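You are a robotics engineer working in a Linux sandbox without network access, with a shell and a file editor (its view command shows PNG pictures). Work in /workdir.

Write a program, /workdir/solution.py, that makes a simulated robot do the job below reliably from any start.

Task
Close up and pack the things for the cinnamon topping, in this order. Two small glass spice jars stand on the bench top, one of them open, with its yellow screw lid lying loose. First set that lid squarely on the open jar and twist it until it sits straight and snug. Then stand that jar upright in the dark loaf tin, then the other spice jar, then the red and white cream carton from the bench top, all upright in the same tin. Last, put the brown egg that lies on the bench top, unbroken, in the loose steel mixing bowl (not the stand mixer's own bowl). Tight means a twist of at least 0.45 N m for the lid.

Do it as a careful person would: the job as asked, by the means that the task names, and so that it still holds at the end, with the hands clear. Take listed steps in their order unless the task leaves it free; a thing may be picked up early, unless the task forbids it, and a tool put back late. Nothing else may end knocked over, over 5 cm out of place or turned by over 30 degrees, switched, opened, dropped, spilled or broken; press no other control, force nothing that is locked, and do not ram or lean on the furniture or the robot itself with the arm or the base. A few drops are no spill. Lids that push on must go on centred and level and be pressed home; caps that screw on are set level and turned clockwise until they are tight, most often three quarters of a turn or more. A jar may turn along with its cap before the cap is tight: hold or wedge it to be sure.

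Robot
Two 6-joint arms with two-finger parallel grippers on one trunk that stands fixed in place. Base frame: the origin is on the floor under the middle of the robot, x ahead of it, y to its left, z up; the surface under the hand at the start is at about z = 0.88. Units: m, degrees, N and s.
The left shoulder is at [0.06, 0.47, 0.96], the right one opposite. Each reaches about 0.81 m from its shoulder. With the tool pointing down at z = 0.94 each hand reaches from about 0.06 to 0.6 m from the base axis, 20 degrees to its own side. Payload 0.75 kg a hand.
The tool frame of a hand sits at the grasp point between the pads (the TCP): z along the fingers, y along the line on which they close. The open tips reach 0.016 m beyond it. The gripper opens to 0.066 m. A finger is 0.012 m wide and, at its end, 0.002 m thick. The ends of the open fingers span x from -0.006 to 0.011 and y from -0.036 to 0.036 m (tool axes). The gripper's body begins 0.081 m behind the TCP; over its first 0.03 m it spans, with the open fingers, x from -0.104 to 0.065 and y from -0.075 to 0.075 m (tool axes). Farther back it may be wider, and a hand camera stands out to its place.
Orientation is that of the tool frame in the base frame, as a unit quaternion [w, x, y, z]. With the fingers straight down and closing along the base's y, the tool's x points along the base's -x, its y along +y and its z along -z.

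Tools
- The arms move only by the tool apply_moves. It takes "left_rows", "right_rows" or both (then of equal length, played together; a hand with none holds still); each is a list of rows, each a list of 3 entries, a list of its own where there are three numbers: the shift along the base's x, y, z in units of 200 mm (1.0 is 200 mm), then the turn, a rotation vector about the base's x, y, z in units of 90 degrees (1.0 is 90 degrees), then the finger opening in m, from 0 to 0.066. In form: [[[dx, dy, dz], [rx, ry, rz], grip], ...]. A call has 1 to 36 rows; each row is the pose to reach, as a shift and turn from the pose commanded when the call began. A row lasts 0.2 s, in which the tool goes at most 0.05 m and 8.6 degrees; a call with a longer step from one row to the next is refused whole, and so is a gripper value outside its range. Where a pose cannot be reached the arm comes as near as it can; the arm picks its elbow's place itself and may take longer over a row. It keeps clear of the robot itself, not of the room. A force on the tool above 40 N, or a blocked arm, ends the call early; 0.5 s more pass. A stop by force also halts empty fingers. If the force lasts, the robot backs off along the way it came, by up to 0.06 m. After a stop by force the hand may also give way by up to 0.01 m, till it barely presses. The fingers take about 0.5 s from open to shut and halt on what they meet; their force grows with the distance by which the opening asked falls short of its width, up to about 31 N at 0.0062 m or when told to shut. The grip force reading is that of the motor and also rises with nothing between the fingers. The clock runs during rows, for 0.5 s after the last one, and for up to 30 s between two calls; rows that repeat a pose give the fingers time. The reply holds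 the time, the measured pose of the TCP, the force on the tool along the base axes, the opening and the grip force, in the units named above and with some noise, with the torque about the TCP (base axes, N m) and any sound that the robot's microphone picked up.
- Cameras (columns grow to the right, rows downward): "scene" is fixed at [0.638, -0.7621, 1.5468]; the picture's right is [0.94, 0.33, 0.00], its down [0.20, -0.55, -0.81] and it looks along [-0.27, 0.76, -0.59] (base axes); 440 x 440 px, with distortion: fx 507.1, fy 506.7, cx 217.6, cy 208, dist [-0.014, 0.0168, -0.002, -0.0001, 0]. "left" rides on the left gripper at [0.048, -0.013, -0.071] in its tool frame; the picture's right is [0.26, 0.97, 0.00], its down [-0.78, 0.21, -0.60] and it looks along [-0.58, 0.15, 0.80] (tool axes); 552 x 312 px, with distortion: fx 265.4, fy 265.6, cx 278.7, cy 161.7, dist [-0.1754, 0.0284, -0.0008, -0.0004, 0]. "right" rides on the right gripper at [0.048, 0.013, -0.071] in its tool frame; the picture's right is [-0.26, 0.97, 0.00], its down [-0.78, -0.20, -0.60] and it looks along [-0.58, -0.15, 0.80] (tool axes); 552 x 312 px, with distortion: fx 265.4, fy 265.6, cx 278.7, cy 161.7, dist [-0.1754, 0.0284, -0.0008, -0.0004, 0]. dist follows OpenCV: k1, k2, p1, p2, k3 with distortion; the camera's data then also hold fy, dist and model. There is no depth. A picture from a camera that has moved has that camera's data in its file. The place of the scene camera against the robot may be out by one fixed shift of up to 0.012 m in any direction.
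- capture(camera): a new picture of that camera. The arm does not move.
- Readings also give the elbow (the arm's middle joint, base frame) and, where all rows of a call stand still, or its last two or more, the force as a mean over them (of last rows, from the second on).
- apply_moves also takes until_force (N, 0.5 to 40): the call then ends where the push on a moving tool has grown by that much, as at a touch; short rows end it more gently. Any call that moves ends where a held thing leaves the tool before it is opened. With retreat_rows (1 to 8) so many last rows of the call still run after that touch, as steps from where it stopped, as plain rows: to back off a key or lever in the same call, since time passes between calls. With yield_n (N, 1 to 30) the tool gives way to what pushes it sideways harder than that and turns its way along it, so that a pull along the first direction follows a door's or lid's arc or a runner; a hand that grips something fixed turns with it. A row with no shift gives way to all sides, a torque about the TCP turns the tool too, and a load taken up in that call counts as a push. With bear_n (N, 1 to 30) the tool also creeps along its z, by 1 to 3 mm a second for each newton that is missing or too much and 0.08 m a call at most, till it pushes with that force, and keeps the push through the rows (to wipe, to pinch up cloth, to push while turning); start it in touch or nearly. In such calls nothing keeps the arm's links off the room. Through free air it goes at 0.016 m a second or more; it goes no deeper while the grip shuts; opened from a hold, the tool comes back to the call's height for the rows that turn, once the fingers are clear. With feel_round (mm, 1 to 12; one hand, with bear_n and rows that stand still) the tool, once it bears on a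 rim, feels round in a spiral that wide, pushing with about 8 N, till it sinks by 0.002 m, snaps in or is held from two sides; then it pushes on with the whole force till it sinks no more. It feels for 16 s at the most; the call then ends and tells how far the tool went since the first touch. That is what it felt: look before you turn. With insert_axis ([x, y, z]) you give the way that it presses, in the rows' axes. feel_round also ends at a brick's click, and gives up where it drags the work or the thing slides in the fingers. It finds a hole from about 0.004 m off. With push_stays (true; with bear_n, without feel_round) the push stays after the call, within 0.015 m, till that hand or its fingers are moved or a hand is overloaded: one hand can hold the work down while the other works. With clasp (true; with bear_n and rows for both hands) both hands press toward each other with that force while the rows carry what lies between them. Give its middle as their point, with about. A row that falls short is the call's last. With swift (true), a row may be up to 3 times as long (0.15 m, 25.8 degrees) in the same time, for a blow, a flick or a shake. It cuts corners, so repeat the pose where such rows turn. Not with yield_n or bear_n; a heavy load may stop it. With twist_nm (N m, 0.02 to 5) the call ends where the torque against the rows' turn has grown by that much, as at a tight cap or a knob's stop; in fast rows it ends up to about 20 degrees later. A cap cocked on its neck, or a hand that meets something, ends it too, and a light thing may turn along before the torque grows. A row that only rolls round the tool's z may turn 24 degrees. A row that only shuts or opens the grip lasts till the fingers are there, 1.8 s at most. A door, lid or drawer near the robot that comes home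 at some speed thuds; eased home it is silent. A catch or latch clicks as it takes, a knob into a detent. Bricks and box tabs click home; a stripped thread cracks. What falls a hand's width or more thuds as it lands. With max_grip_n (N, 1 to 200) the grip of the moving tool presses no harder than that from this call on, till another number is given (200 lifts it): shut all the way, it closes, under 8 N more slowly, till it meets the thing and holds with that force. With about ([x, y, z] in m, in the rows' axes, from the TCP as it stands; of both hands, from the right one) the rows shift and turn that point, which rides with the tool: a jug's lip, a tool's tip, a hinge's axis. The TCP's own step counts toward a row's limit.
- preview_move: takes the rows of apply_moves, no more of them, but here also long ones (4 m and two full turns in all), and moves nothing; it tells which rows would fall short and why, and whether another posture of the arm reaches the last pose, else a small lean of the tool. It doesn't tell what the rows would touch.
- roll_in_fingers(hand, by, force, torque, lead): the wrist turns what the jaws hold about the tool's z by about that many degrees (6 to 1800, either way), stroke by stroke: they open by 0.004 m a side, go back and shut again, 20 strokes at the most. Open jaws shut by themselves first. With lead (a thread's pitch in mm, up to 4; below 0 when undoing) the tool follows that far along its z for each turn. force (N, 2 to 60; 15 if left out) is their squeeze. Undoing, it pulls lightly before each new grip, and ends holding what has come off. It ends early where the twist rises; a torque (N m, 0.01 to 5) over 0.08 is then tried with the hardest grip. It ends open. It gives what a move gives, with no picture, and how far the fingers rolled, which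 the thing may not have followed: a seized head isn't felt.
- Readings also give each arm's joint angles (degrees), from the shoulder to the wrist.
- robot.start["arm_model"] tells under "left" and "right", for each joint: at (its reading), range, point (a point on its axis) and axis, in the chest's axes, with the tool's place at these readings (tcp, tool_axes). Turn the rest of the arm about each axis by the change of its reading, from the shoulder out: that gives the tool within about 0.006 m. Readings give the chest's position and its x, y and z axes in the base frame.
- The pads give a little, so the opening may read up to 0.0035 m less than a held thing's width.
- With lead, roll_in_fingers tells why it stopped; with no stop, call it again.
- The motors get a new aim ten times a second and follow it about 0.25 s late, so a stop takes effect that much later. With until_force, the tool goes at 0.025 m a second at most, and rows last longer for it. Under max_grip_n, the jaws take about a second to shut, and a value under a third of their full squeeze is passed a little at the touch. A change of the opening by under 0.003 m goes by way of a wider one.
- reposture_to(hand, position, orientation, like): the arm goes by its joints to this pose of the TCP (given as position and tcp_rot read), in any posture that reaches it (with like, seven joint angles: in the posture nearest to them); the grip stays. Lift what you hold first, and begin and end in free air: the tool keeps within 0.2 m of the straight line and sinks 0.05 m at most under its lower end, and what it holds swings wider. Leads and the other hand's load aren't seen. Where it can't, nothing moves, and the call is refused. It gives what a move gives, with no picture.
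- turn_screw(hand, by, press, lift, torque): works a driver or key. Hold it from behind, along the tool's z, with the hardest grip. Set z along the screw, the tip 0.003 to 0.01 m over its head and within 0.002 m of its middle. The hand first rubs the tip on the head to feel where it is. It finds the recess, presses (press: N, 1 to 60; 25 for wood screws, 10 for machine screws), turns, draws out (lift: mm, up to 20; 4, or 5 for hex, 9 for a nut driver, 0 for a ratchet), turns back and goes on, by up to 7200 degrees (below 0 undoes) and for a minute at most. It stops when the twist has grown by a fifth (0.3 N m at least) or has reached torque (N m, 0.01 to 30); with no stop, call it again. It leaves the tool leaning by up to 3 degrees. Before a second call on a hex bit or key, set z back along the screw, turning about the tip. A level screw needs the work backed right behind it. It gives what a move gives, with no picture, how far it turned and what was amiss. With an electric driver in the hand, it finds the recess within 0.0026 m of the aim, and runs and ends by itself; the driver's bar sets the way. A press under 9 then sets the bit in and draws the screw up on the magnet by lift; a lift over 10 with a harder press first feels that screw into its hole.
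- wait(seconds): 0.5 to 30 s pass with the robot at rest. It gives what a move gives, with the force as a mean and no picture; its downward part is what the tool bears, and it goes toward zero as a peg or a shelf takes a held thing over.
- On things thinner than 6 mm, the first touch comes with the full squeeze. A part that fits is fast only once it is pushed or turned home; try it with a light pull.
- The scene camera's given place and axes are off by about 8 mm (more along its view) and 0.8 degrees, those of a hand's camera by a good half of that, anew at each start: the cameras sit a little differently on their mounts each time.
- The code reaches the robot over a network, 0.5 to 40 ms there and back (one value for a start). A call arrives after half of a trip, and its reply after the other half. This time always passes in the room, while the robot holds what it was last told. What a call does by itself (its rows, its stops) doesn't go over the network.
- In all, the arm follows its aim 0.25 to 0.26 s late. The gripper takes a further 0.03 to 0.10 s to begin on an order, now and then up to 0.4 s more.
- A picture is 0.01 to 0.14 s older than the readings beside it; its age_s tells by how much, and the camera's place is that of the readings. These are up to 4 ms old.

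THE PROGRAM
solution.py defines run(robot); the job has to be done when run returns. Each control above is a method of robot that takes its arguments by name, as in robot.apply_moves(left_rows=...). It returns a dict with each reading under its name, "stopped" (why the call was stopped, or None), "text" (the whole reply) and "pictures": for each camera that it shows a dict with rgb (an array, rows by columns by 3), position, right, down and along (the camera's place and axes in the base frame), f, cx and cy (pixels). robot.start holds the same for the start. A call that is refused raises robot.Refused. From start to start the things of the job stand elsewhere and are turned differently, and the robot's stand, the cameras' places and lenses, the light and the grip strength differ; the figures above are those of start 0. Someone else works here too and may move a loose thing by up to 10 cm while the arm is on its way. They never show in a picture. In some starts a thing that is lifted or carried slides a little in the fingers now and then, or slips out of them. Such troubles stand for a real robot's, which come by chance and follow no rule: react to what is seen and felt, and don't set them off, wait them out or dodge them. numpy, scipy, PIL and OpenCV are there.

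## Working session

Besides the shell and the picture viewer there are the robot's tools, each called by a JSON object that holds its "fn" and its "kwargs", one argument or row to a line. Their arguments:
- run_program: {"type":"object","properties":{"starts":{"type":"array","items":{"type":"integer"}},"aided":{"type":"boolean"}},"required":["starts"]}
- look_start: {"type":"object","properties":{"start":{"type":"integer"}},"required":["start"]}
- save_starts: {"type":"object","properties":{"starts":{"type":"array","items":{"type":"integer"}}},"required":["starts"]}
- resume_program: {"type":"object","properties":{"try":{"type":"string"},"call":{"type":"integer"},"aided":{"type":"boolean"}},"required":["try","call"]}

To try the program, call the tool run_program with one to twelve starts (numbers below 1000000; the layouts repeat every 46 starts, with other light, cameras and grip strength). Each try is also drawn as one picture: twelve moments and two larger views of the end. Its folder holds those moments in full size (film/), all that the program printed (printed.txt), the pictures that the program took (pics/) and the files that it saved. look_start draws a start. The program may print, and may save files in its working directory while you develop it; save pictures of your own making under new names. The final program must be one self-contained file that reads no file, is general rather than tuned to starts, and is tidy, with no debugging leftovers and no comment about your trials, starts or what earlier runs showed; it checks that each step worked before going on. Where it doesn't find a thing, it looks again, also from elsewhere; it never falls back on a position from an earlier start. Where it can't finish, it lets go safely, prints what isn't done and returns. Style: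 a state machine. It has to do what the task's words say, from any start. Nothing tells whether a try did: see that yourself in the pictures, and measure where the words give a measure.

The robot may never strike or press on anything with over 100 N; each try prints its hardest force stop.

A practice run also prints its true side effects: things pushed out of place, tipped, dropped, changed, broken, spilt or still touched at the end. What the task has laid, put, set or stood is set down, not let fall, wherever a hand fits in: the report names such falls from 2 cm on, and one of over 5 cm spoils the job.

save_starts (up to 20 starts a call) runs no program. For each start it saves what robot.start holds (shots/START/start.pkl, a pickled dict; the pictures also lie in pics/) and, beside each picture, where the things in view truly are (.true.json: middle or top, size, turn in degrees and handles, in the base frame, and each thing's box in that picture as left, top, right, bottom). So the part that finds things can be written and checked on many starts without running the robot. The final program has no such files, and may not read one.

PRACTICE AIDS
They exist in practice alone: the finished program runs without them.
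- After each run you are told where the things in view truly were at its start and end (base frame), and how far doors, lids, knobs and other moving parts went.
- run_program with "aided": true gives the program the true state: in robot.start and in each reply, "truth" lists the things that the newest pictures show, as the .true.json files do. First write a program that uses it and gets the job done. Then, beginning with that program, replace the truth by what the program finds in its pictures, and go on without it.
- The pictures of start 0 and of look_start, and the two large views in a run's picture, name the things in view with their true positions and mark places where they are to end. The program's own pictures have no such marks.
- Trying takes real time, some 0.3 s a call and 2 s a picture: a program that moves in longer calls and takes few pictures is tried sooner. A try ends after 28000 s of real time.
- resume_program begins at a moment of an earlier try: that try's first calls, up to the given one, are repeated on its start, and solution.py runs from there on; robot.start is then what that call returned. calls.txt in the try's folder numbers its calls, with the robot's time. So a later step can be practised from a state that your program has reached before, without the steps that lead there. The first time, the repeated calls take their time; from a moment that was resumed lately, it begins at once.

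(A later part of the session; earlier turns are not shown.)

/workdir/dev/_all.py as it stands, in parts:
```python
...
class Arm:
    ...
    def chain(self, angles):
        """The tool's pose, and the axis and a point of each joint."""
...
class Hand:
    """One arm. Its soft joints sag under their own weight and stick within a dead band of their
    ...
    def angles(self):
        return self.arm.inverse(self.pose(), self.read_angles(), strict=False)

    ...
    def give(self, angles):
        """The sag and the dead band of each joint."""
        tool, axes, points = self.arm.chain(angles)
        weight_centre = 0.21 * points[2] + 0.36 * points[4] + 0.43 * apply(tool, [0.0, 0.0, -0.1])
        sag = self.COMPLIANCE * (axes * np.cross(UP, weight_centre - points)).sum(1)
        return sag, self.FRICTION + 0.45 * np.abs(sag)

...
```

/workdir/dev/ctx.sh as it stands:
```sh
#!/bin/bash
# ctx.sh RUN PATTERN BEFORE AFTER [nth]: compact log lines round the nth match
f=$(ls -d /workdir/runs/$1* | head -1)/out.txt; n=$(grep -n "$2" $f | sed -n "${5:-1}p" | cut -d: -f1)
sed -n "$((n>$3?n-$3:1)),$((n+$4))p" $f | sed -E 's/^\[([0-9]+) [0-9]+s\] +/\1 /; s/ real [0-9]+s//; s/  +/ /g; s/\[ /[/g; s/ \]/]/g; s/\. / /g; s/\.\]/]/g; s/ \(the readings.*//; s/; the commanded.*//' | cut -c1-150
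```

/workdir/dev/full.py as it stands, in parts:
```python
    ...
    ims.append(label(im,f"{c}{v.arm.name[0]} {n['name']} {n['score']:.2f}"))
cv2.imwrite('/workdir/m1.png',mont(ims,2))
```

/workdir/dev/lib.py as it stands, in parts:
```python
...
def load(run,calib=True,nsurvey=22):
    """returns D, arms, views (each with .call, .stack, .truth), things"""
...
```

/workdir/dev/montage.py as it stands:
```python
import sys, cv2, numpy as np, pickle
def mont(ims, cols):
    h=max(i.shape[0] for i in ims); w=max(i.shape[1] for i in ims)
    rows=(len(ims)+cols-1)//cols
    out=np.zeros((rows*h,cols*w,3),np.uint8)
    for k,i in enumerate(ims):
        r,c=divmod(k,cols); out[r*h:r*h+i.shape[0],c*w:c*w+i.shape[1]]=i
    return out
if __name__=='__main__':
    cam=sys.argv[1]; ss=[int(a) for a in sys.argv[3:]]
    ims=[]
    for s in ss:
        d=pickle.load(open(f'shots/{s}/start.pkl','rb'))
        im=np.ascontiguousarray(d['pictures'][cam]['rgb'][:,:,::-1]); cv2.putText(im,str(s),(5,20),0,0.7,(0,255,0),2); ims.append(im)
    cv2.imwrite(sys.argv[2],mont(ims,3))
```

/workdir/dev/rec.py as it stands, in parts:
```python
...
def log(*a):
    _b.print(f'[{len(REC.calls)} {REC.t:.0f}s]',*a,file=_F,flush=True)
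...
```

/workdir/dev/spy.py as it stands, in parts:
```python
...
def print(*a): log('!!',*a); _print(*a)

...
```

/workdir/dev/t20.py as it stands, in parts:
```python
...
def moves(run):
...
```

```bash
cd /workdir && dev/ctx.sh 021_start0 "Setback in carry_egg" 16 40; echo; dev/ctx.sh 021_start5 "Setback in carry_egg" 8 30
```

```text
237 l [0.2714 0.381 1.1695] err [1.3 0.9 -0.5] 0.3 F [8 -0 10] w 0.066 
238 r [0.2749 -0.3201 0.9777] err [-1 1.8 0.9] 0.8 F [0 -0 8] w 0.0651 
239 sight egg [239] d [-0.4 1 -0.9] [0.2774 -0.3233 0.8804] tilt0 s0.64 
240 r [0.2757 -0.3204 0.9744] err [0.1 0.5 -1.4] 0.5 F [-11 -6 -6] w 0.0651 
241 r [0.2759 -0.3227 0.9082] err [0.3 -1.8 2.4] 0.3 F [0 1 7] w 0.0651 
242 r [0.2765 -0.321 0.9055] err [0.9 -0.2 -0.4] 0.5 F [2 -1 8] w 0.0651 
243 grip r 0.0 w 0.0403 8.7 [0.2761 -0.3214 0.9049] 
244 r [0.2738 -0.3223 0.9171] err [-2.3 -0.9 -2.9] 0.8 F [2 -0 -12] w 0.0403 
244 == carry_egg egg
245 truth egg [0.282, -0.324, 0.911] 34.0 98
245 load egg [245] w 0.0403 slid(tool) [0.8 0 -1] [0 1.5 0] [0.2741 -0.3233 0.8935] tilt2 s0.61 
248 r [0.6479 -0.2835 1.0328] err [2.5 2 2.7] 0.4 F [-33 -10 -13] w 0.0403 
249 truth egg [0.653, -0.282, 1.025] -56.0 119
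249 load egg [249] w 0.0403 slid(tool) [0 -0.6 -0.1] [0 -0.2 -0] [0.6553 -0.2798 1.0108] tilt25 s0.51 
250 track bowl [249, 250] d [2 1 3] 0.65 wide [2 1 2] 0.60
251 r [0.6455 -0.2846 1.042] err [-3.5 0.3 110.6] 10.0 F [-32 -9 -13] w 0.0403 stopped in row 3 (right hand): the force on the tool passed its limit a
251 !! Setback in carry_egg: the right arm was stopped: stopped in row 3 (right hand): the force on the tool passed its limit at 40 N
251 == recover egg
251 == carry_egg egg
252 truth egg [0.651, -0.283, 1.034] -56.0 120
252 load egg [252] w 0.0403 slid(tool) [-0.1 0.2 0.1] [0 0.6 0] [0.6535 -0.281 1.0201] tilt26 s0.51 
253 track bowl [252, 253] d [2 1 2] 0.66 wide [2 1 2] 0.63
254 r [0.6465 -0.286 1.0463] err [0.8 -0.3 16.1] 1.2 F [-22 -7 -8] w 0.0403 stopped in row 4 (right hand): the force on the tool passed its limit at 4
254 !! Setback in carry_egg: the right arm was stopped: stopped in row 4 (right hand): the force on the tool passed its limit at 40 N
254 == recover egg
254 == carry_egg egg
255 truth egg [0.652, -0.285, 1.039] -56.0 120
255 load egg [255] w 0.0403 slid(tool) [-0.1 -0.2 0] [0 -0.8 -0] [0.6542 -0.2824 1.0243] tilt26 s0.52 
256 track bowl [255, 256] d [2 1 1] 0.67 wide [2 1 2] 0.64
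257 r [0.6467 -0.2855 1.0342] err [0.8 0.3 3.9] 1.0 F [-22 -6 -8] w 0.0403 
258 truth egg [0.652, -0.284, 1.026] -56.0 120
258 load egg [258] w 0.0403 slid(tool) [-0.1 0 -0.2] [-0 0.8 -0] [0.6543 -0.2817 1.0123] tilt26 s0.53 
259 track bowl [258, 259] d [2 1 2] 0.65 wide [2 1 2] 0.62
260 r [0.6491 -0.284 0.9389] err [-0.1 0.7 7.5] 0.6 F [-35 -10 -8] w 0.0403 
261 r [0.6475 -0.2865 0.9224] err [-0.1 -1.4 -0.3] 0.4 F [-35 -11 -7] w 0.0403 
262 r [0.6487 -0.2837 0.909] err [1.1 1.4 5.2] 0.8 F [28 8 17] w 0.0403 press 
264 grip r 0.0543 w 0.0542 0.1 [0.649 -0.2833 0.9112] 
265 r [0.6491 -0.2839 1.0213] err [3.1 1.7 -8.9] 0.8 F [9 2 4] w 0.0542 
265 == review egg
266 truth egg [0.653, -0.283, 0.903] -46.0 98
267 r [0.6439 -0.2851 1.0401] err [373.9 94.8 -129.9] 146.7 F [-30 -9 -14] w 0.0542 stopped in row 3 (right hand): the force on the tool passed its li
267 !! Setback in review: the right arm was stopped: stopped in row 3 (right hand): the force on the tool passed its limit at 40 N
267 == recover egg
268 r [0.6223 -0.2953 1.1101] err [0.3 -0.2 15] 1.8 F [21 6 9] w 0.0542 
268 == review egg
270 r [0.2731 -0.3811 1.1618] err [3.1 -1.1 -8.2] 0.5 F [7 3 11] w 0.0542 
272 track bowl [272] d [-3 -2 4] 0.62 wide [-0 -1 2] 0.55
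272 track egg [269] d [0 -2 2] 0.40 wide [1 -2 2] 0.36
272 == choose egg
272 !! The job is done.

246 == carry_egg egg
247 truth egg [0.455, -0.4, 0.909] 137.0 99
247 load egg [247] w 0.042 slid(tool) [-0.1 0.2 0] [0 -0.4 -0] [0.4619 -0.3952 0.8923] tilt1 s0.64 
249 r [0.6332 -0.1949 1.0513] err [-1.2 1.6 7.3] 0.5 F [-18 -9 -7] w 0.042 
250 truth egg [0.627, -0.2, 1.041] -101.0 123
250 load egg [250] w 0.042 slid(tool) [-0 -0.4 -0.1] [0 0.8 0] [0.6428 -0.1893 1.028] tilt30 s0.47 
251 track bowl [250, 251] d [3 2 2] 0.61 wide [3 3 2] 0.58
252 r [0.6347 -0.1964 1.0447] err [-4.6 -1.8 103.2] 8.9 F [-6 -3 -2] w 0.042 stopped in row 5 (right hand): the force on the tool passed its limit at 
252 !! Setback in carry_egg: the right arm was stopped: stopped in row 5 (right hand): the force on the tool passed its limit at 40 N
252 == recover egg
252 == carry_egg egg
253 truth egg [0.629, -0.202, 1.035] -101.0 123
253 load egg [253] w 0.042 slid(tool) [0.3 -0.3 -0.3] [-0 -0.2 -0] [0.6444 -0.1907 1.0218] tilt29 s0.47 
254 track bowl [253, 254] d [3 3 2] 0.62 wide [1 4 2] 0.56
255 r [0.6277 -0.1996 1.0398] err [-0.9 0.3 2.7] 0.7 F [22 10 10] w 0.042 
256 truth egg [0.622, -0.205, 1.03] -102.0 121
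256 load egg [256] w 0.042 slid(tool) [-0.4 0.2 0.1] [0 0.5 0] [0.6365 -0.1945 1.0162] tilt28 s0.48 
257 track bowl [256, 257] d [1 3 3] 0.62 wide [2 3 2] 0.58
258 r [0.6407 -0.1947 0.9624] err [1.2 -0.2 21.1] 2.3 F [-10 -4 -0] w 0.042 
259 r [0.6387 -0.1954 0.9308] err [0.5 -0.2 -0.9] 0.4 F [-12 -5 -1] w 0.042 
260 r [0.6378 -0.1959 0.9155] err [-0.5 -0.8 -0.2] 0.4 F [36 15 5] w 0.042 press 
262 grip r 0.056 w 0.0559 0.0 [0.6368 -0.196 0.9154] 
263 r [0.6361 -0.1961 0.936] err [1.4 0.7 -107.9] 10.5 F [-9 -4 1] w 0.0559 stopped in row 3 (right hand): the force on the tool passed its limit at 4
263 !! Setback in carry_egg: the right arm was stopped: stopped in row 3 (right hand): the force on the tool passed its limit at 40 N
263 == recover egg
264 r [0.6195 -0.2046 0.9967] err [0.8 0.1 4] 0.8 F [14 6 -2] w 0.0559 
264 == review egg
265 truth egg [0.631, -0.205, 0.903] -94.0 98
266 r [0.2723 -0.3807 1.1707] err [2.3 -0.7 0.7] 0.4 F [6 4 12] w 0.0559 
268 track bowl [268] d [-2 2 3] 0.64 wide [-2 3 3] 0.60
268 track egg [265] d [4 -4 -0] 0.28 wide [-0 -5 2] 0.27
268 SEARCH egg
269 l [0.2713 0.3802 1.169] err [1.3 0.2 -0.9] 0.2 F [-6 -2 -8] w 0.066 
271 r [0.3608 -0.1052 1.1749] err [-3.6 0.7 0.9] 0.6 F [-12 -25 -20] w 0.0559 
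273 r [0.3879 -0.3291 1.1721] err [1.6 -0 -1.8] 0.6 F [13 6 12] w 0.0559 
275 r [0.2713 -0.3788 1.1712] err [1.3 1.2 1.2] 0.4 F [8 2 9] w 0.0559 
276 find egg 4 NOT FOUND
277 l [0.2187 0.4886 1.201] err [-1.3 -1.4 1] 0.5 F [-6 2 -14] w 0.066 
279 l [0.2807 0.3508 1.1887] err [0.7 0.7 -1.3] 0.4 F [-6 6 -10] w 0.066 
```

```bash
cd /workdir && cat dev/lib.py; mkdir -p dev/v21 && cat src/p[1-9]*.py > dev/v21/sol21.py && cat > dev/v21/replay.py <<'EOF'
import sys,pickle,cv2,numpy as np
cv2.setNumThreads(1)
import sol21 as S
run=sys.argv[1]; D=pickle.load(open(f'/workdir/runs/{run}/log.pkl','rb'))
class Done(BaseException): pass
class R:
    Refused=type('Refused',(Exception,),{})
    def __init__(s): s.start=D['start']; s.k=0
    def __getattr__(s,n):
        def g(**kw):
            if s.k>=min(len(D['calls']),330): raise Done
            m,k2,r,st=D['calls'][s.k]; s.k+=1
            if m!=n or set(kw)!=set(k2): print('diverged',s.k,n,m); raise Done
            for key in kw:
                if key.endswith('rows') and (len(kw[key])!=len(k2[key]) or np.abs(np.array(kw[key][-1][0])-k2[key][-1][0]).max()>.005): print('diverged rows',s.k); raise Done
            r=dict(r); r['pictures']={k:{**p,'rgb':cv2.imdecode(p['rgb'],1)} for k,p in r['pictures'].items()}
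            return r
        return g
rob=R(); out=[]
f=S.Hand.follow
def fol(self,path,free=True,**o):
    p=path-self.arm.errors[:6]; sag,band=self.give(p[0]); lead0=lead=np.clip((self.aim-p[0]+sag)/band,-1,1); aim0=self.aim.copy()
    for b,a in zip(p,p[1:]): lead=np.clip(lead+(a-b)/np.radians(.05),-1,1)
    r=f(self,path,free,**o); sag,band=self.give(p[-1])
    out.append(dict(k=rob.k,hand=self.name,path=p,lead0=lead0,lead=lead,aim0=aim0,aim1=p[-1]-sag+band*lead,q=self.angles()-self.arm.errors[:6],sag=sag,band=band,load=self.load,free=free,stop=r,F=self.readings[self.name+'_wrist_force'],J=self.arm.chain(p[-1])))
    return r
S.Hand.follow=fol
try: S.run(rob)
except Done: pass
pickle.dump(out,open(f'{run}.pkl','wb')); print(run,rob.k,len(out))
EOF
cd dev/v21 && (export OMP_NUM_THREADS=1 OPENBLAS_NUM_THREADS=1; for s in 0 10 12 7 5 4; do echo 021_start$s; done | nohup xargs -P2 -n1 python3 replay.py > replay.txt 2>&1 &) ; sleep 5; echo started
```

```text
import glob,pickle,sys,os,time
_src=''.join(open(f).read() for f in sorted(glob.glob('/workdir/src/p[0-9]*.py')))
open('/workdir/dev/_all.py','w').write(_src)
from _all import *
from montage import mont
np.set_printoptions(precision=2,suppress=True,linewidth=200)
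def load_old(run):
    D=pickle.load(open(f'/workdir/runs/{run}/log.pkl','rb')); arms={h:Arm(h,D['start']) for h in HANDS}
    V=[View(e['pic'],arms[e['cam']],np.radians(e['read'][e['cam']+'_joint angles'])[Arm.JOINTS],e['read'][e['cam']+'_width']) for e in D['log']]
    return D,arms,V
def load(run,calib=True,nsurvey=22):
    """returns D, arms, views (each with .call, .stack, .truth), things"""
    D=pickle.load(open(f'/workdir/runs/{run}/log.pkl','rb')); arms={h:Arm(h,D['start']) for h in HANDS}
    rd=dict(D['start']); V=[]; D['scene']=[]
    for k,(n,kw,r,st) in enumerate(D['calls']):
        if n=='capture':
            h=kw['camera']; p=dict(r['pictures'][h]); p['rgb']=cv2.imdecode(p['rgb'],1)
            if h=='scene': D['scene'].append(p); continue
            v=View(p,arms[h],np.radians(rd[h+'_joint angles'])[Arm.JOINTS],rd[h+'_width']); v.call=k+1; v.stack=st; v.truth=r.get('truth'); V.append(v)
        elif 'time' in r: rd.update(r)
    if calib:
        f=f'/workdir/dev/cache/{run}.pkl'; os.makedirs('/workdir/dev/cache',exist_ok=True)
        if calib=='new' or not os.path.exists(f):
            calibrate(list(arms.values()),V[:nsurvey]); pickle.dump({h:a.errors for h,a in arms.items()},open(f,'wb'))
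        for h,e in pickle.load(open(f,'rb')).items(): arms[h].errors=e
        for v in V: v.update(); v.fingers=v.finger_mask(4)
    return D,arms,V
def true_things(D):
    T={}
    for tr in [D['start'].get('truth')]+[c[2].get('truth') for c in D['calls'][:47]]:
        for t in tr or []:
            c=np.array(t.get('centre',t.get('top'))); n=t['name']
            if n=='lid': n='lid' if c[2]<.9 else 'jarlid' if c[2]<1 else 'cap'
            n={'single cream carton':'carton','loaf tin':'tin','tin':'x','steel mixing bowl':'bowl'}.get(n,n)
            T.setdefault(n+(f'{c[1]:.3f}' if n=='spice jar' else ''),(c,t.get('yaw'),t))
    for k in [k for k in T if k.startswith('spice')]:
        v=T.pop(k); T['jar2' if norm(v[0][:2]-T['jarlid'][0][:2])<.01 else 'jar1']=v
    return T
def bgr(v): return np.ascontiguousarray(v.rgb[:,:,::-1])
def draw(im,v,P,col=(0,255,0),s=1):
    for u in v.project(P):
        if abs(u).max()<2000: cv2.circle(im,tuple(np.round(((u+.5)*s-.5)*8).astype(int)),4 if s==1 else 8,col,-1,cv2.LINE_AA,3)
def label(im,t): cv2.putText(im,str(t),(4,14),0,0.5,(0,255,0),1); return im
SURV=sorted(os.path.basename(p) for p in glob.glob('/workdir/runs/007_*'))
SH=dict(lid=LID,jar1=OPEN_JAR,jar2=JAR,carton=CARTON,egg=EGG,tin=TIN,bowl=BOWL)
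def truth_things(D,off=(0,0,0)):
    T=true_things(D)
    return {n:Thing(s,make_pose(np.r_[T[n][0][:2],.88]+off,turn(UP*np.radians(T[n][1] if s.symmetry else 0)))) for n,s in SH.items() if n in T}
def crop(v,th,others=(),size=200,margin=1.25,dots=True):
    px=v.project(apply(th.pose,th.shape.points)); c=(px.min(0)+px.max(0))/2; r=max((px.max(0)-px.min(0)).max()/2*margin,12); s=size/2/r
    M=np.array([[s,0,size/2-c[0]*s],[0,s,size/2-c[1]*s]]); im=cv2.warpAffine((255*(bgr(v)/255)**.7).astype(np.uint8),M,(size,size),flags=cv2.INTER_CUBIC)
    if dots:
        for part,P,p,n in contour(v,th,v.hidden(th,others)):
            for u in p@M[:,:2].T+M[:,2]: cv2.circle(im,tuple(np.round(u*8).astype(int)),7,(0,255,0),-1,cv2.LINE_AA,3)
    return im
started
```

```bash
cd /workdir && dev/ctx.sh 021_start4 "held thing left" 14 40; ls runs/021_start4; cat runs/021_start4/printed.txt | tail -5
```

```text
160 truth spice jar [0.446, -0.018, 0.934] 88.0 0
160 truth lid [0.446, -0.018, 0.979] 0.0 0
161 r [0.2662 -0.3808 1.1759] err [-3.8 -0.8 5.9] 0.5 F [8 4 8] w 0.0551 
163 track tin [162] d [2 -1 -1] 0.67 wide [0 1 1] 0.61
163 track open jar [160, 162, 163] d [4 4 0] 0.66 wide [4 3 1] 0.64
163 == choose open jar
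163 == pick other jar
163 plan left cost 6.1 lean 30 h 0.068 q [55 -3 122 -21 36 40] goal [0.4442 0.0429 0.8823]
164 l [0.2874 0.1863 1.0091] err [-0.4 0.2 -2.2] 0.4 F [-2 3 3] w 0.0629 
165 sight other jar [165] d [-0.1 0.1 0.3] [0.3201 0.1675 0.8786] tilt0 s0.79 
166 l [0.2869 0.1864 1.0107] err [-0.7 0.1 -0.9] 0.4 F [3 -3 -6] w 0.0629 
167 l [0.3196 0.1675 0.9493] err [-0.6 -0 2.6] 0.3 F [-2 -1 6] w 0.0629 
168 l [0.3208 0.1671 0.9472] err [0.7 -0.5 0.5] 0.3 F [-1 -2 8] w 0.0629 
169 grip l 0.0 w 0.0415 29.8 [0.3224 0.1669 0.9472] 
170 l [0.3203 0.1681 1.0348] err [-0 0.7 -1.6] 0.3 F [-1 -0 1] w 0.0 stopped in row 8 (left hand): the held thing left the tool
170 !! Setback in pick: the left arm was stopped: stopped in row 8 (left hand): the held thing left the tool
170 == recover other jar
172 grip l 0.014 w 0.0139 0.1 [0.3207 0.1672 1.0364] 
173 l [0.3216 0.164 1.1175] err [0.9 -3.2 6.2] 1.0 F [-4 8 -9] w 0.0139 
173 == review other jar
174 truth spice jar [0.363, 0.198, 0.902] 115.0 90
174 truth lid [0.403, 0.217, 0.902] 115.0 90
175 r [0.2721 -0.3806 1.1687] err [2.1 -0.6 -1.3] 0.4 F [1 2 5] w 0.0551 
176 l [0.2698 0.3821 1.1704] err [-0.2 2.1 0.4] 0.3 F [8 -3 8] w 0.0139 
178 track tin [174, 178] d [1 -0 0] 0.73 wide [1 -0 0] 0.66
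178 track other jar [177] d [-4 -3 -1] 0.13 wide [24 15 2] 0.23
178 SEARCH other jar
179 l [0.3364 0.2353 1.137] err [-0.5 1.2 -0.2] 0.2 F [-11 9 -12] w 0.0139 
181 l [0.2867 0.2276 1.1383] err [1.6 -0.3 1] 0.4 F [11 -10 10] w 0.0139 
183 l [0.2528 0.1855 1.1383] err [-0.1 -1.4 1] 0.6 F [-7 11 -9] w 0.0139 
185 l [0.2694 0.3816 1.1662] err [-0.6 1.6 -3.8] 0.4 F [8 -3 10] w 0.0139 
187 r [0.2185 -0.1077 1.1699] err [-1.5 0.8 -0.2] 0.3 F [-4 -12 -8] w 0.0551 
189 r [0.2708 -0.3808 1.1696] err [0.8 -0.8 -0.4] 0.5 F [10 0 7] w 0.0551 
190 find other jar 6 [0.3214 0.1769 0.9003] tilt90 s0.69
190 track egg [174] d [-1 -3 2] 0.38 wide [2 -9 -0] 0.38
190 == choose other jar
190 !! Setback in choose: there is no way to move the other jar
190 == recover other jar
190 == review other jar
192 l [0.2701 0.379 1.1714] err [0.1 -1 1.4] 0.3 F [-6 4 -12] w 0.0139 
194 track other jar [191, 193, 194] d [-0 0 -0] 0.72 wide [0 0 -0] 0.67
194 == choose other jar
194 !! Setback in choose: there is no way to move the other jar
194 == recover other jar
194 == review other jar
197 track other jar [195, 196, 197] d [0 0 -1] 0.69 wide [0 -0 -1] 0.66
197 == choose other jar
197 !! Setback in choose: there is no way to move the other jar
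197 == recover other jar
197 == review other jar
200 track other jar [198, 199, 200] d [0 1 -0] 0.70 wide [0 0 -0] 0.68
200 == choose other jar
200 !! Setback in choose: there is no way to move the other jar
200 == recover other jar
200 == review other jar
calls.txt
film
film.png
log.pkl
out.txt
pics
printed.txt
solution.py
Setback in choose: there is no way to move the other jar
Setback in choose: there is no way to move the other jar
Setback in choose: there is no way to move the other jar
Setback in choose: there is no way to move the other jar
Not done: stand the other jar in the tin; stand the carton in the tin; put the egg in the bowl
```

```bash
cd /workdir && cat dev/t19.py; cat dev/v21/replay.txt; ls dev; python3 - <<'EOF'
import pickle,numpy as np
D=pickle.load(open('/workdir/runs/021_start4/log.pkl','rb'))
print(D['start']['arm_model']['left']['range'])
EOF
```

```text
from lays import *
class FR: start=START
def mk(k):
    T,e=scene_of(k); room=Room(); room.edge=e; T['open jar']=T.pop('jar1'); T['other jar']=T.pop('jar2'); room.things=T
    return room
rd=dict(START); H={n:Hand(FR,n,rd) for n in HANDS}; L,R=H['left'],H['right']
def desc(room,name,p):
    if p is None: return f'{name}: NONE'
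    th=room.things[name]; a=th.pose@p.grasp; b=p.goal@p.grasp; S=gripper_spheres(GRIPS[th.shape].after)
    lean=np.degrees(np.arccos(-a[2,2])); sp=min(p.hand.arm.postures(a)[1],p.hand.arm.postures(p.way[-1])[1])
    return f"{name[:5]} {p.hand.name[0]} c{p.cost:.1f} L{lean:.0f}{'r' if a[2,0]>.01 else ''} h{p.grasp[2,3]*1000:.0f} up{(p.way[-1][2,3]-b[2,3])*1000:.0f}{'v' if len(p.way)>2 else ''} g{room.gaps(a,S,[name],False).min()*1000:.0f}/{room.gaps(b,S,[name],False).min()*1000:.0f} s{sp*1000:.0f}"
if __name__=='__main__':
  for k in (map(int,sys.argv[1:]) if sys.argv[1:] else range(34)):
    room=mk(k); t0=time.time(); out=[]
    p=plan_transfer(room,H.values(),'open jar',*capping_goals(room,L,R)); out.append(desc(room,'open jar',p))
    if p:
        room.things['open jar'].pose=p.goal; t,c=hold_options(room,L,p.goal[None,:3,3]); out.append(f'spot {p.goal[0,3]-room.edge:.3f},{p.goal[1,3]:.2f} h{bearing(t[0,:3,2]):.0f} c{c[0]:.1f}')
        p=plan_transfer(room,[R],'lid',*standing_goals(room,'lid',[p.goal[:3,3]+.089*UP],[0],skip=['open jar'])); out.append(desc(room,'lid',p))
    del room.things['lid']; room.things['open jar'].shape=JAR
    for n in TIN_SLOTS:
        p=plan_transfer(room,H.values(),n,*tin_goals(room,n)); out.append(desc(room,n,p))
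        if p: room.things[n].pose=p.goal
    c=pick_costs(room,R,'egg').min(); t,d,c2=plan_egg_release(room,R,np.array([0,0,.005]),room.things['bowl'])
    out.append(f"egg {c:.1f} d{norm((room.things['bowl'].pose[:3,3]-R.arm.shoulder)[:2]):.3f} drop{d} c{c2:.1f}")
    print(k,f'{time.time()-t0:.0f}s',' | '.join(out),flush=True)
Setback in tighten: the fingers met something on the way to the lid
Setback in carry_egg: the right arm was stopped: stopped in row 3 (right hand): the force on the tool passed its limit at 40 N (the readings are from after the stop); the commanded pose is now the measured one
Setback in carry_egg: the right arm was stopped: stopped in row 4 (right hand): the force on the tool passed its limit at 40 N (the readings are from after the stop); the commanded pose is now the measured one
Setback in review: the right arm was stopped: stopped in row 3 (right hand): the force on the tool passed its limit at 40 N (the readings are from after the stop); the commanded pose is now the measured one
The job is done.
021_start0 272 136
Setback in set_down: the open jar met something on the way down
Setback in set_down: the open jar met something on the way down
Setback in set_down: the open jar met something on the way down
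The job is done.
021_start10 320 165
The job is done.
021_start12 308 157
_all.py
_res.py
b.sh
base0.py
bx.sh
cache
ctx.sh
design.py
e1.py
ed.py
err_004_start0.pkl
err_004_start3.pkl
err_004_start7.pkl
exp
fitm.py
fitm2.py
full.py
geo.py
lag.py
lay.py
lays.py
lib.py
m1.png
m2.png
mlog.py
montage.py
notes.py
pose_004_start0.pkl
pose_004_start3.pkl
pose_004_start7.pkl
rec.py
resume.py
sfm.py
show.py
spy.py
t10.py
t11.py
t12.py
t13.py
t14.py
t15.py
t16.py
t17.py
t18.py
t19.py
t2.py
t20.py
t3.py
t4.py
t5.py
t6.py
t7.py
t8.py
t9.py
t_cal.py
t_ik.py
v1.py
v21
x_torque.py
[[-175.0, 175.0], [-104.0, 70.0], [0.0, 0.0], [2.0, 178.0], [-175.0, 175.0], [-105.0, 126.0], [-175.0, 175.0]]
```

View /workdir/runs/021_start4/film.png

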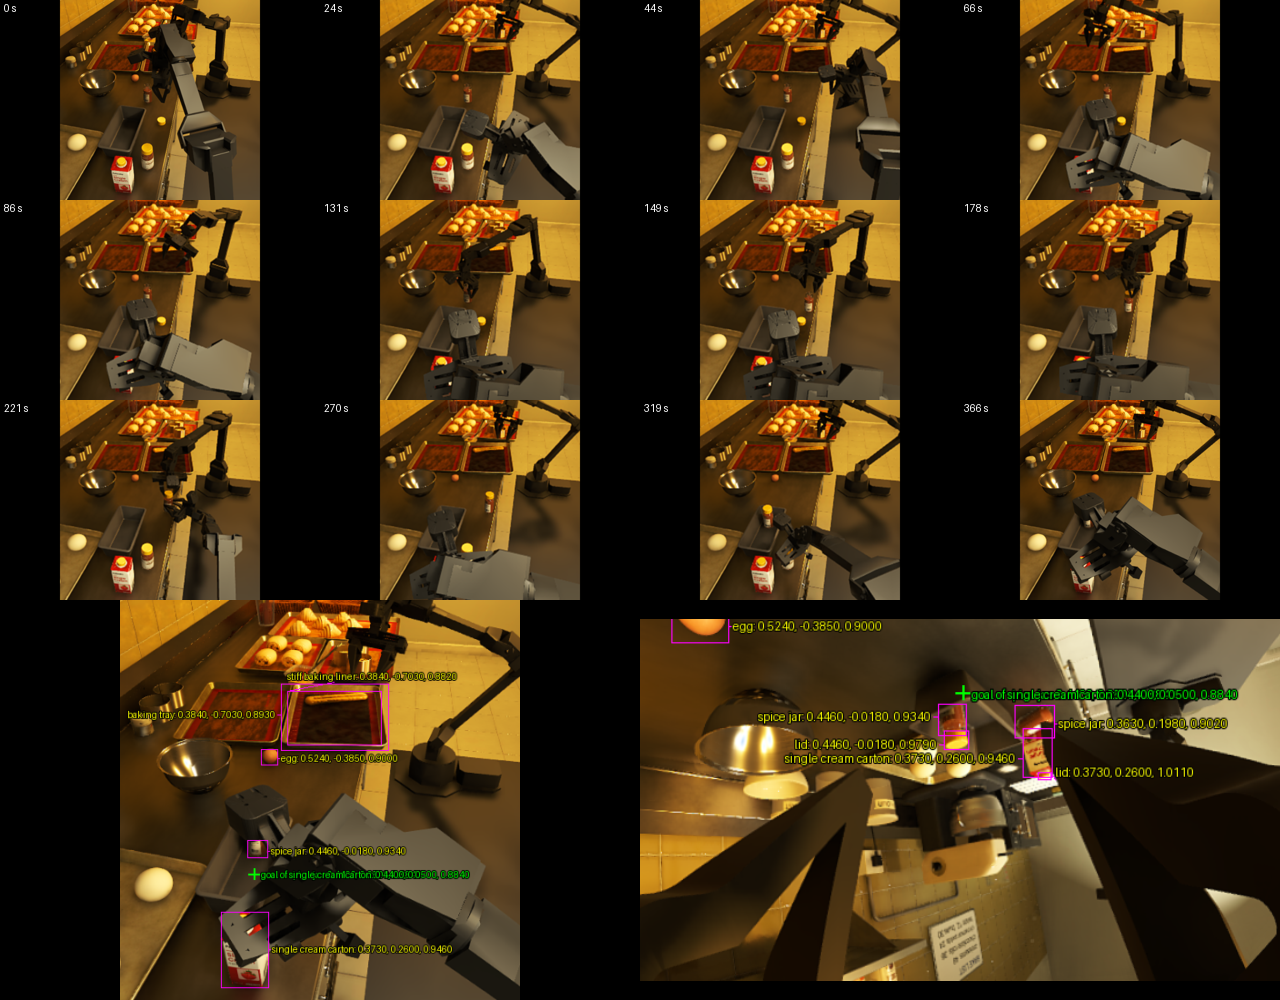

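```bash
cd /workdir/dev/v21 && sleep 45; cat replay.txt | grep 021; cat > an.py <<'EOF'
import pickle,glob,numpy as np
np.set_printoptions(precision=2,suppress=True,linewidth=200)
for f in sorted(glob.glob('021*.pkl')):
    M=pickle.load(open(f,'rb'))
    for h in ('left','right'):
        R=[m for m in M if m['hand']==h]; line=f[4:-4].ljust(8)+h[0]
        # offset of the real aim from the virtual one, accumulated
        off=np.zeros(6); X=[];Y=[];L=[]
        for m in R:
            miss=m['q']-m['path'][-1]
            if m['stop']: off=np.zeros(6)*np.nan; 
            X.append(m['lead']); Y.append(miss-off if False else miss); L.append(m)
        for j in range(6):
            A=[];b=[]
            for m in R:
                if m['stop'] or not m['free'] : continue
                d=m['path'][-1]-m['path'][0]
                if abs(m['lead'][j])<1 or abs(m['q'][j]-m['path'][0][j])<np.radians(.1): continue
                A.append([(m['lead'][j]-m['lead0'][j])*m['band'][j]]); b.append(m['q'][j]-m['path'][-1][j])
            A=np.degrees(A);b=np.degrees(b); c=np.linalg.lstsq(A,b,rcond=None)[0]
            line+=f" | s{1-c[0]:.2f} {b.std():.2f}>{(b-A@c).std():.2f}"
        print(line)
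EOF
python3 an.py
```

```text
021_start0 272 136
021_start10 320 165
021_start12 308 157
021_start7 304 158
021_start5 316 166
021_start4 212 95
start0  l | s1.34 0.42>0.41 | s1.28 0.41>0.30 | s1.02 0.37>0.37 | s1.45 0.36>0.35 | s0.68 0.32>0.31 | s1.05 0.42>0.42
start0  r | s0.99 0.33>0.33 | s1.17 0.60>0.57 | s0.84 1.01>1.01 | s1.18 0.30>0.30 | s0.33 0.64>0.62 | s0.19 0.39>0.35
start10 l | s1.30 0.40>0.39 | s1.21 0.48>0.41 | s1.24 0.74>0.73 | s1.42 0.46>0.46 | s0.98 0.42>0.42 | s0.95 0.55>0.55
start10 r | s1.09 0.24>0.24 | s1.15 0.48>0.45 | s0.84 0.69>0.69 | s1.33 0.41>0.41 | s0.64 0.50>0.49 | s0.78 0.41>0.41
start12 l | s1.29 0.34>0.34 | s1.06 0.26>0.26 | s1.33 0.41>0.38 | s1.52 0.37>0.36 | s0.85 0.34>0.34 | s0.56 0.43>0.42
start12 r | s0.79 0.24>0.23 | s1.18 0.40>0.35 | s1.18 0.65>0.65 | s0.75 0.38>0.38 | s0.93 0.49>0.49 | s0.46 0.44>0.43
start4  l | s1.59 0.49>0.48 | s1.13 0.34>0.31 | s0.87 0.53>0.52 | s2.27 0.38>0.35 | s0.98 0.36>0.36 | s1.11 0.51>0.51
start4  r | s1.51 0.29>0.27 | s1.11 0.39>0.38 | s1.20 0.68>0.67 | s1.26 0.34>0.34 | s1.04 0.44>0.44 | s0.82 0.34>0.34
start5  l | s0.88 0.27>0.27 | s1.19 0.41>0.37 | s0.78 0.72>0.71 | s1.40 0.29>0.28 | s0.49 0.49>0.48 | s0.83 0.35>0.35
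start5  r | s0.84 0.36>0.36 | s1.11 0.57>0.56 | s1.35 0.89>0.87 | s1.13 0.30>0.30 | s0.95 0.62>0.62 | s1.02 0.41>0.41
start7  l | s0.80 0.58>0.57 | s1.21 0.47>0.42 | s1.39 0.64>0.62 | s1.82 0.50>0.48 | s1.20 0.40>0.40 | s0.60 0.58>0.57
start7  r | s1.23 0.42>0.42 | s1.04 0.41>0.40 | s1.07 0.77>0.77 | s1.14 0.37>0.37 | s1.01 0.50>0.50 | s1.20 0.44>0.44
```

```bash
cd /workdir/dev && cat > t21.py <<'EOF'
from t20 import *
import matplotlib; matplotlib.use('Agg'); import matplotlib.pyplot as plt
M=moves('021_start12'); fig,ax=plt.subplots(6,2,figsize=(16,12))
for c,(h,R) in enumerate(M.items()):
    for j in range(6):
        ax[j,c].plot([m['k'] for m in R],[np.degrees(m['q'][j]-m['aim'][j]-m['sag'][j]) for m in R],'.-'); ax[j,c].grid()
        ax[j,c].twinx().plot([m['k'] for m in R],[np.degrees(m['q'][j]) for m in R],'r',alpha=.3)
plt.tight_layout(); plt.savefig('/workdir/m1.png',dpi=70)
EOF
python3 t21.py; python3 - <<'EOF'
import pickle
D=pickle.load(open('/workdir/runs/021_start12/log.pkl','rb'))
for k in (0,2,4,60,61): print(D['calls'][k][2]['text'][:700]); print()
EOF
```

```text
time: 4.4
left_position: [0.3005, 0.4698, 1.1597]
left_tcp_rot: [-0.004, -0.002, 1.0, 0.0]
left_wrist_force: [-1.1, -1.4, -1.8]
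left_mean force: [-0.84, -1.06, -1.17]
left_wrist_torque: [0.04, -0.19, 0.01]
left_width: 0.0661
left_grasp_force: 0.1
left_joint angles: [0.0, -19.1, 0.0, 90.3, 0.0, 109.3, 0.1]
left_elbow: [0.0179, 0.4699, 1.2629]
right_position: [0.2712, -0.3797, 1.167]
right_tcp_rot: [0.248, -0.437, 0.856, 0.125]
right_wrist_force: [8.4, 1.7, 10.1]
right_mean force: [8.16, 0.82, 9.71]
right_wrist_torque: [-0.19, 0.31, 0.06]
right_width: 0.0661
right_grasp_force: 0.2
right_joint angles: [1.6, -37.3, 0.0, 107.6, 24.9, 88.7, -48.3]
right_elbow: [-0.0741, -0.4739, 1.235]
right joint

taken

taken

time: 136.9
left_position: [0.2754, 0.3773, 1.1758]
left_tcp_rot: [0.342, 0.535, 0.743, -0.212]
left_wrist_force: [-2.2, -0.6, -1.6]
left_mean force: [-2.38, -0.38, -0.67]
left_wrist_torque: [0.05, -0.02, 0.11]
left_width: 0.0661
left_grasp_force: 0.1
left_joint angles: [-15.3, -35.6, 0.0, 111.6, 47.1, 94.2, -79.0]
left_elbow: [-0.0621, 0.4371, 1.2389]
right_position: [0.3384, -0.1573, 0.9517]
right_tcp_rot: [-0.001, -0.366, 0.931, -0.005]
right_wrist_force: [-9.8, -12.2, -3.9]
right_mean force: [-10.05, -12.69, -4.78]
right_wrist_torque: [0.4, -0.22, 0.04]
right_width: 0.0409
right_grasp_force: 32.5
right_joint angles: [48.6, 14.4, 0.0, 92.0, -0.4, 74.1, 5.7]
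right_elbow: [0.147, -0.3711, 1

time: 138.0
left_position: [0.2754, 0.3773, 1.1758]
left_tcp_rot: [0.342, 0.535, 0.743, -0.212]
left_wrist_force: [-1.7, 0.0, 0.1]
left_mean force: [-2.12, -0.29, -0.59]
left_wrist_torque: [0.05, 0.02, 0.06]
left_width: 0.0661
left_grasp_force: 0.1
left_joint angles: [-15.2, -35.6, 0.0, 111.6, 47.1, 94.2, -79.0]
left_elbow: [-0.0621, 0.4371, 1.2389]
right_position: [0.3378, -0.157, 0.9488]
right_tcp_rot: [-0.007, -0.37, 0.929, -0.002]
right_wrist_force: [-3.6, -3.0, 2.2]
right_mean force: [-2.81, -2.65, 2.32]
right_wrist_torque: [-0.13, -0.01, -0.02]
right_width: 0.0409
right_grasp_force: 33.2
right_joint angles: [48.3, 14.7, 0.0, 92.0, 0.1, 74.1, 4.8]
right_elbow: [0.149, -0.37, 1.235]
righ
Traceback (most recent call last):
  File "/workdir/dev/t21.py", line 2, in <module>
    import matplotlib; matplotlib.use('Agg'); import matplotlib.pyplot as plt
    ^^^^^^^^^^^^^^^^^
ModuleNotFoundError: No module named 'matplotlib'
```

```bash
cd /workdir/dev && cat > plot.py <<'EOF'
import cv2,numpy as np
def panel(series,w=640,h=150,title='',yr=None):
    im=np.full((h,w,3),255,np.uint8); X=np.concatenate([np.asarray(s[0],float) for s in series]); Y=np.concatenate([np.asarray(s[1],float) for s in series])
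    y0,y1=yr or (Y.min(),Y.max()+1e-9); fx=lambda x:(30+(x-X.min())/(np.ptp(X)+1e-9)*(w-40)); fy=lambda y:(h-8-(y-y0)/(y1-y0)*(h-16))
    for y in np.linspace(y0,y1,5): cv2.line(im,(30,int(fy(y))),(w,int(fy(y))),(220,220,220)); cv2.putText(im,f'{y:.1f}',(0,int(fy(y))+4),0,.33,(0,0,0))
    for s,c in zip(series,[(200,0,0),(0,0,220),(0,160,0),(0,150,200)]):
        P=np.c_[fx(np.asarray(s[0],float)),fy(np.asarray(s[1],float))].astype(np.int32)
        if len(s)<3: cv2.polylines(im,[P],False,c,1,cv2.LINE_AA)
        for p in P: cv2.circle(im,tuple(p),2,c,-1)
    cv2.putText(im,title,(40,12),0,.4,(0,0,0)); return im
EOF
cat > t21.py <<'EOF'
from t20 import *
from plot import panel
M=moves('021_start12'); cols=[]
for c,(h,R) in enumerate(M.items()):
    cols.append(np.vstack([panel([([m['k'] for m in R],[np.degrees(m['q'][j]-m['aim'][j]-m['sag'][j]) for m in R]),([m['k'] for m in R],[m['q'][j] for m in R])],title=f'{h}{j}',yr=(-4,4)) for j in range(6)]))
cv2.imwrite('/workdir/m1.png',np.hstack(cols))
EOF
python3 t21.py
```

```text
(no output)
```

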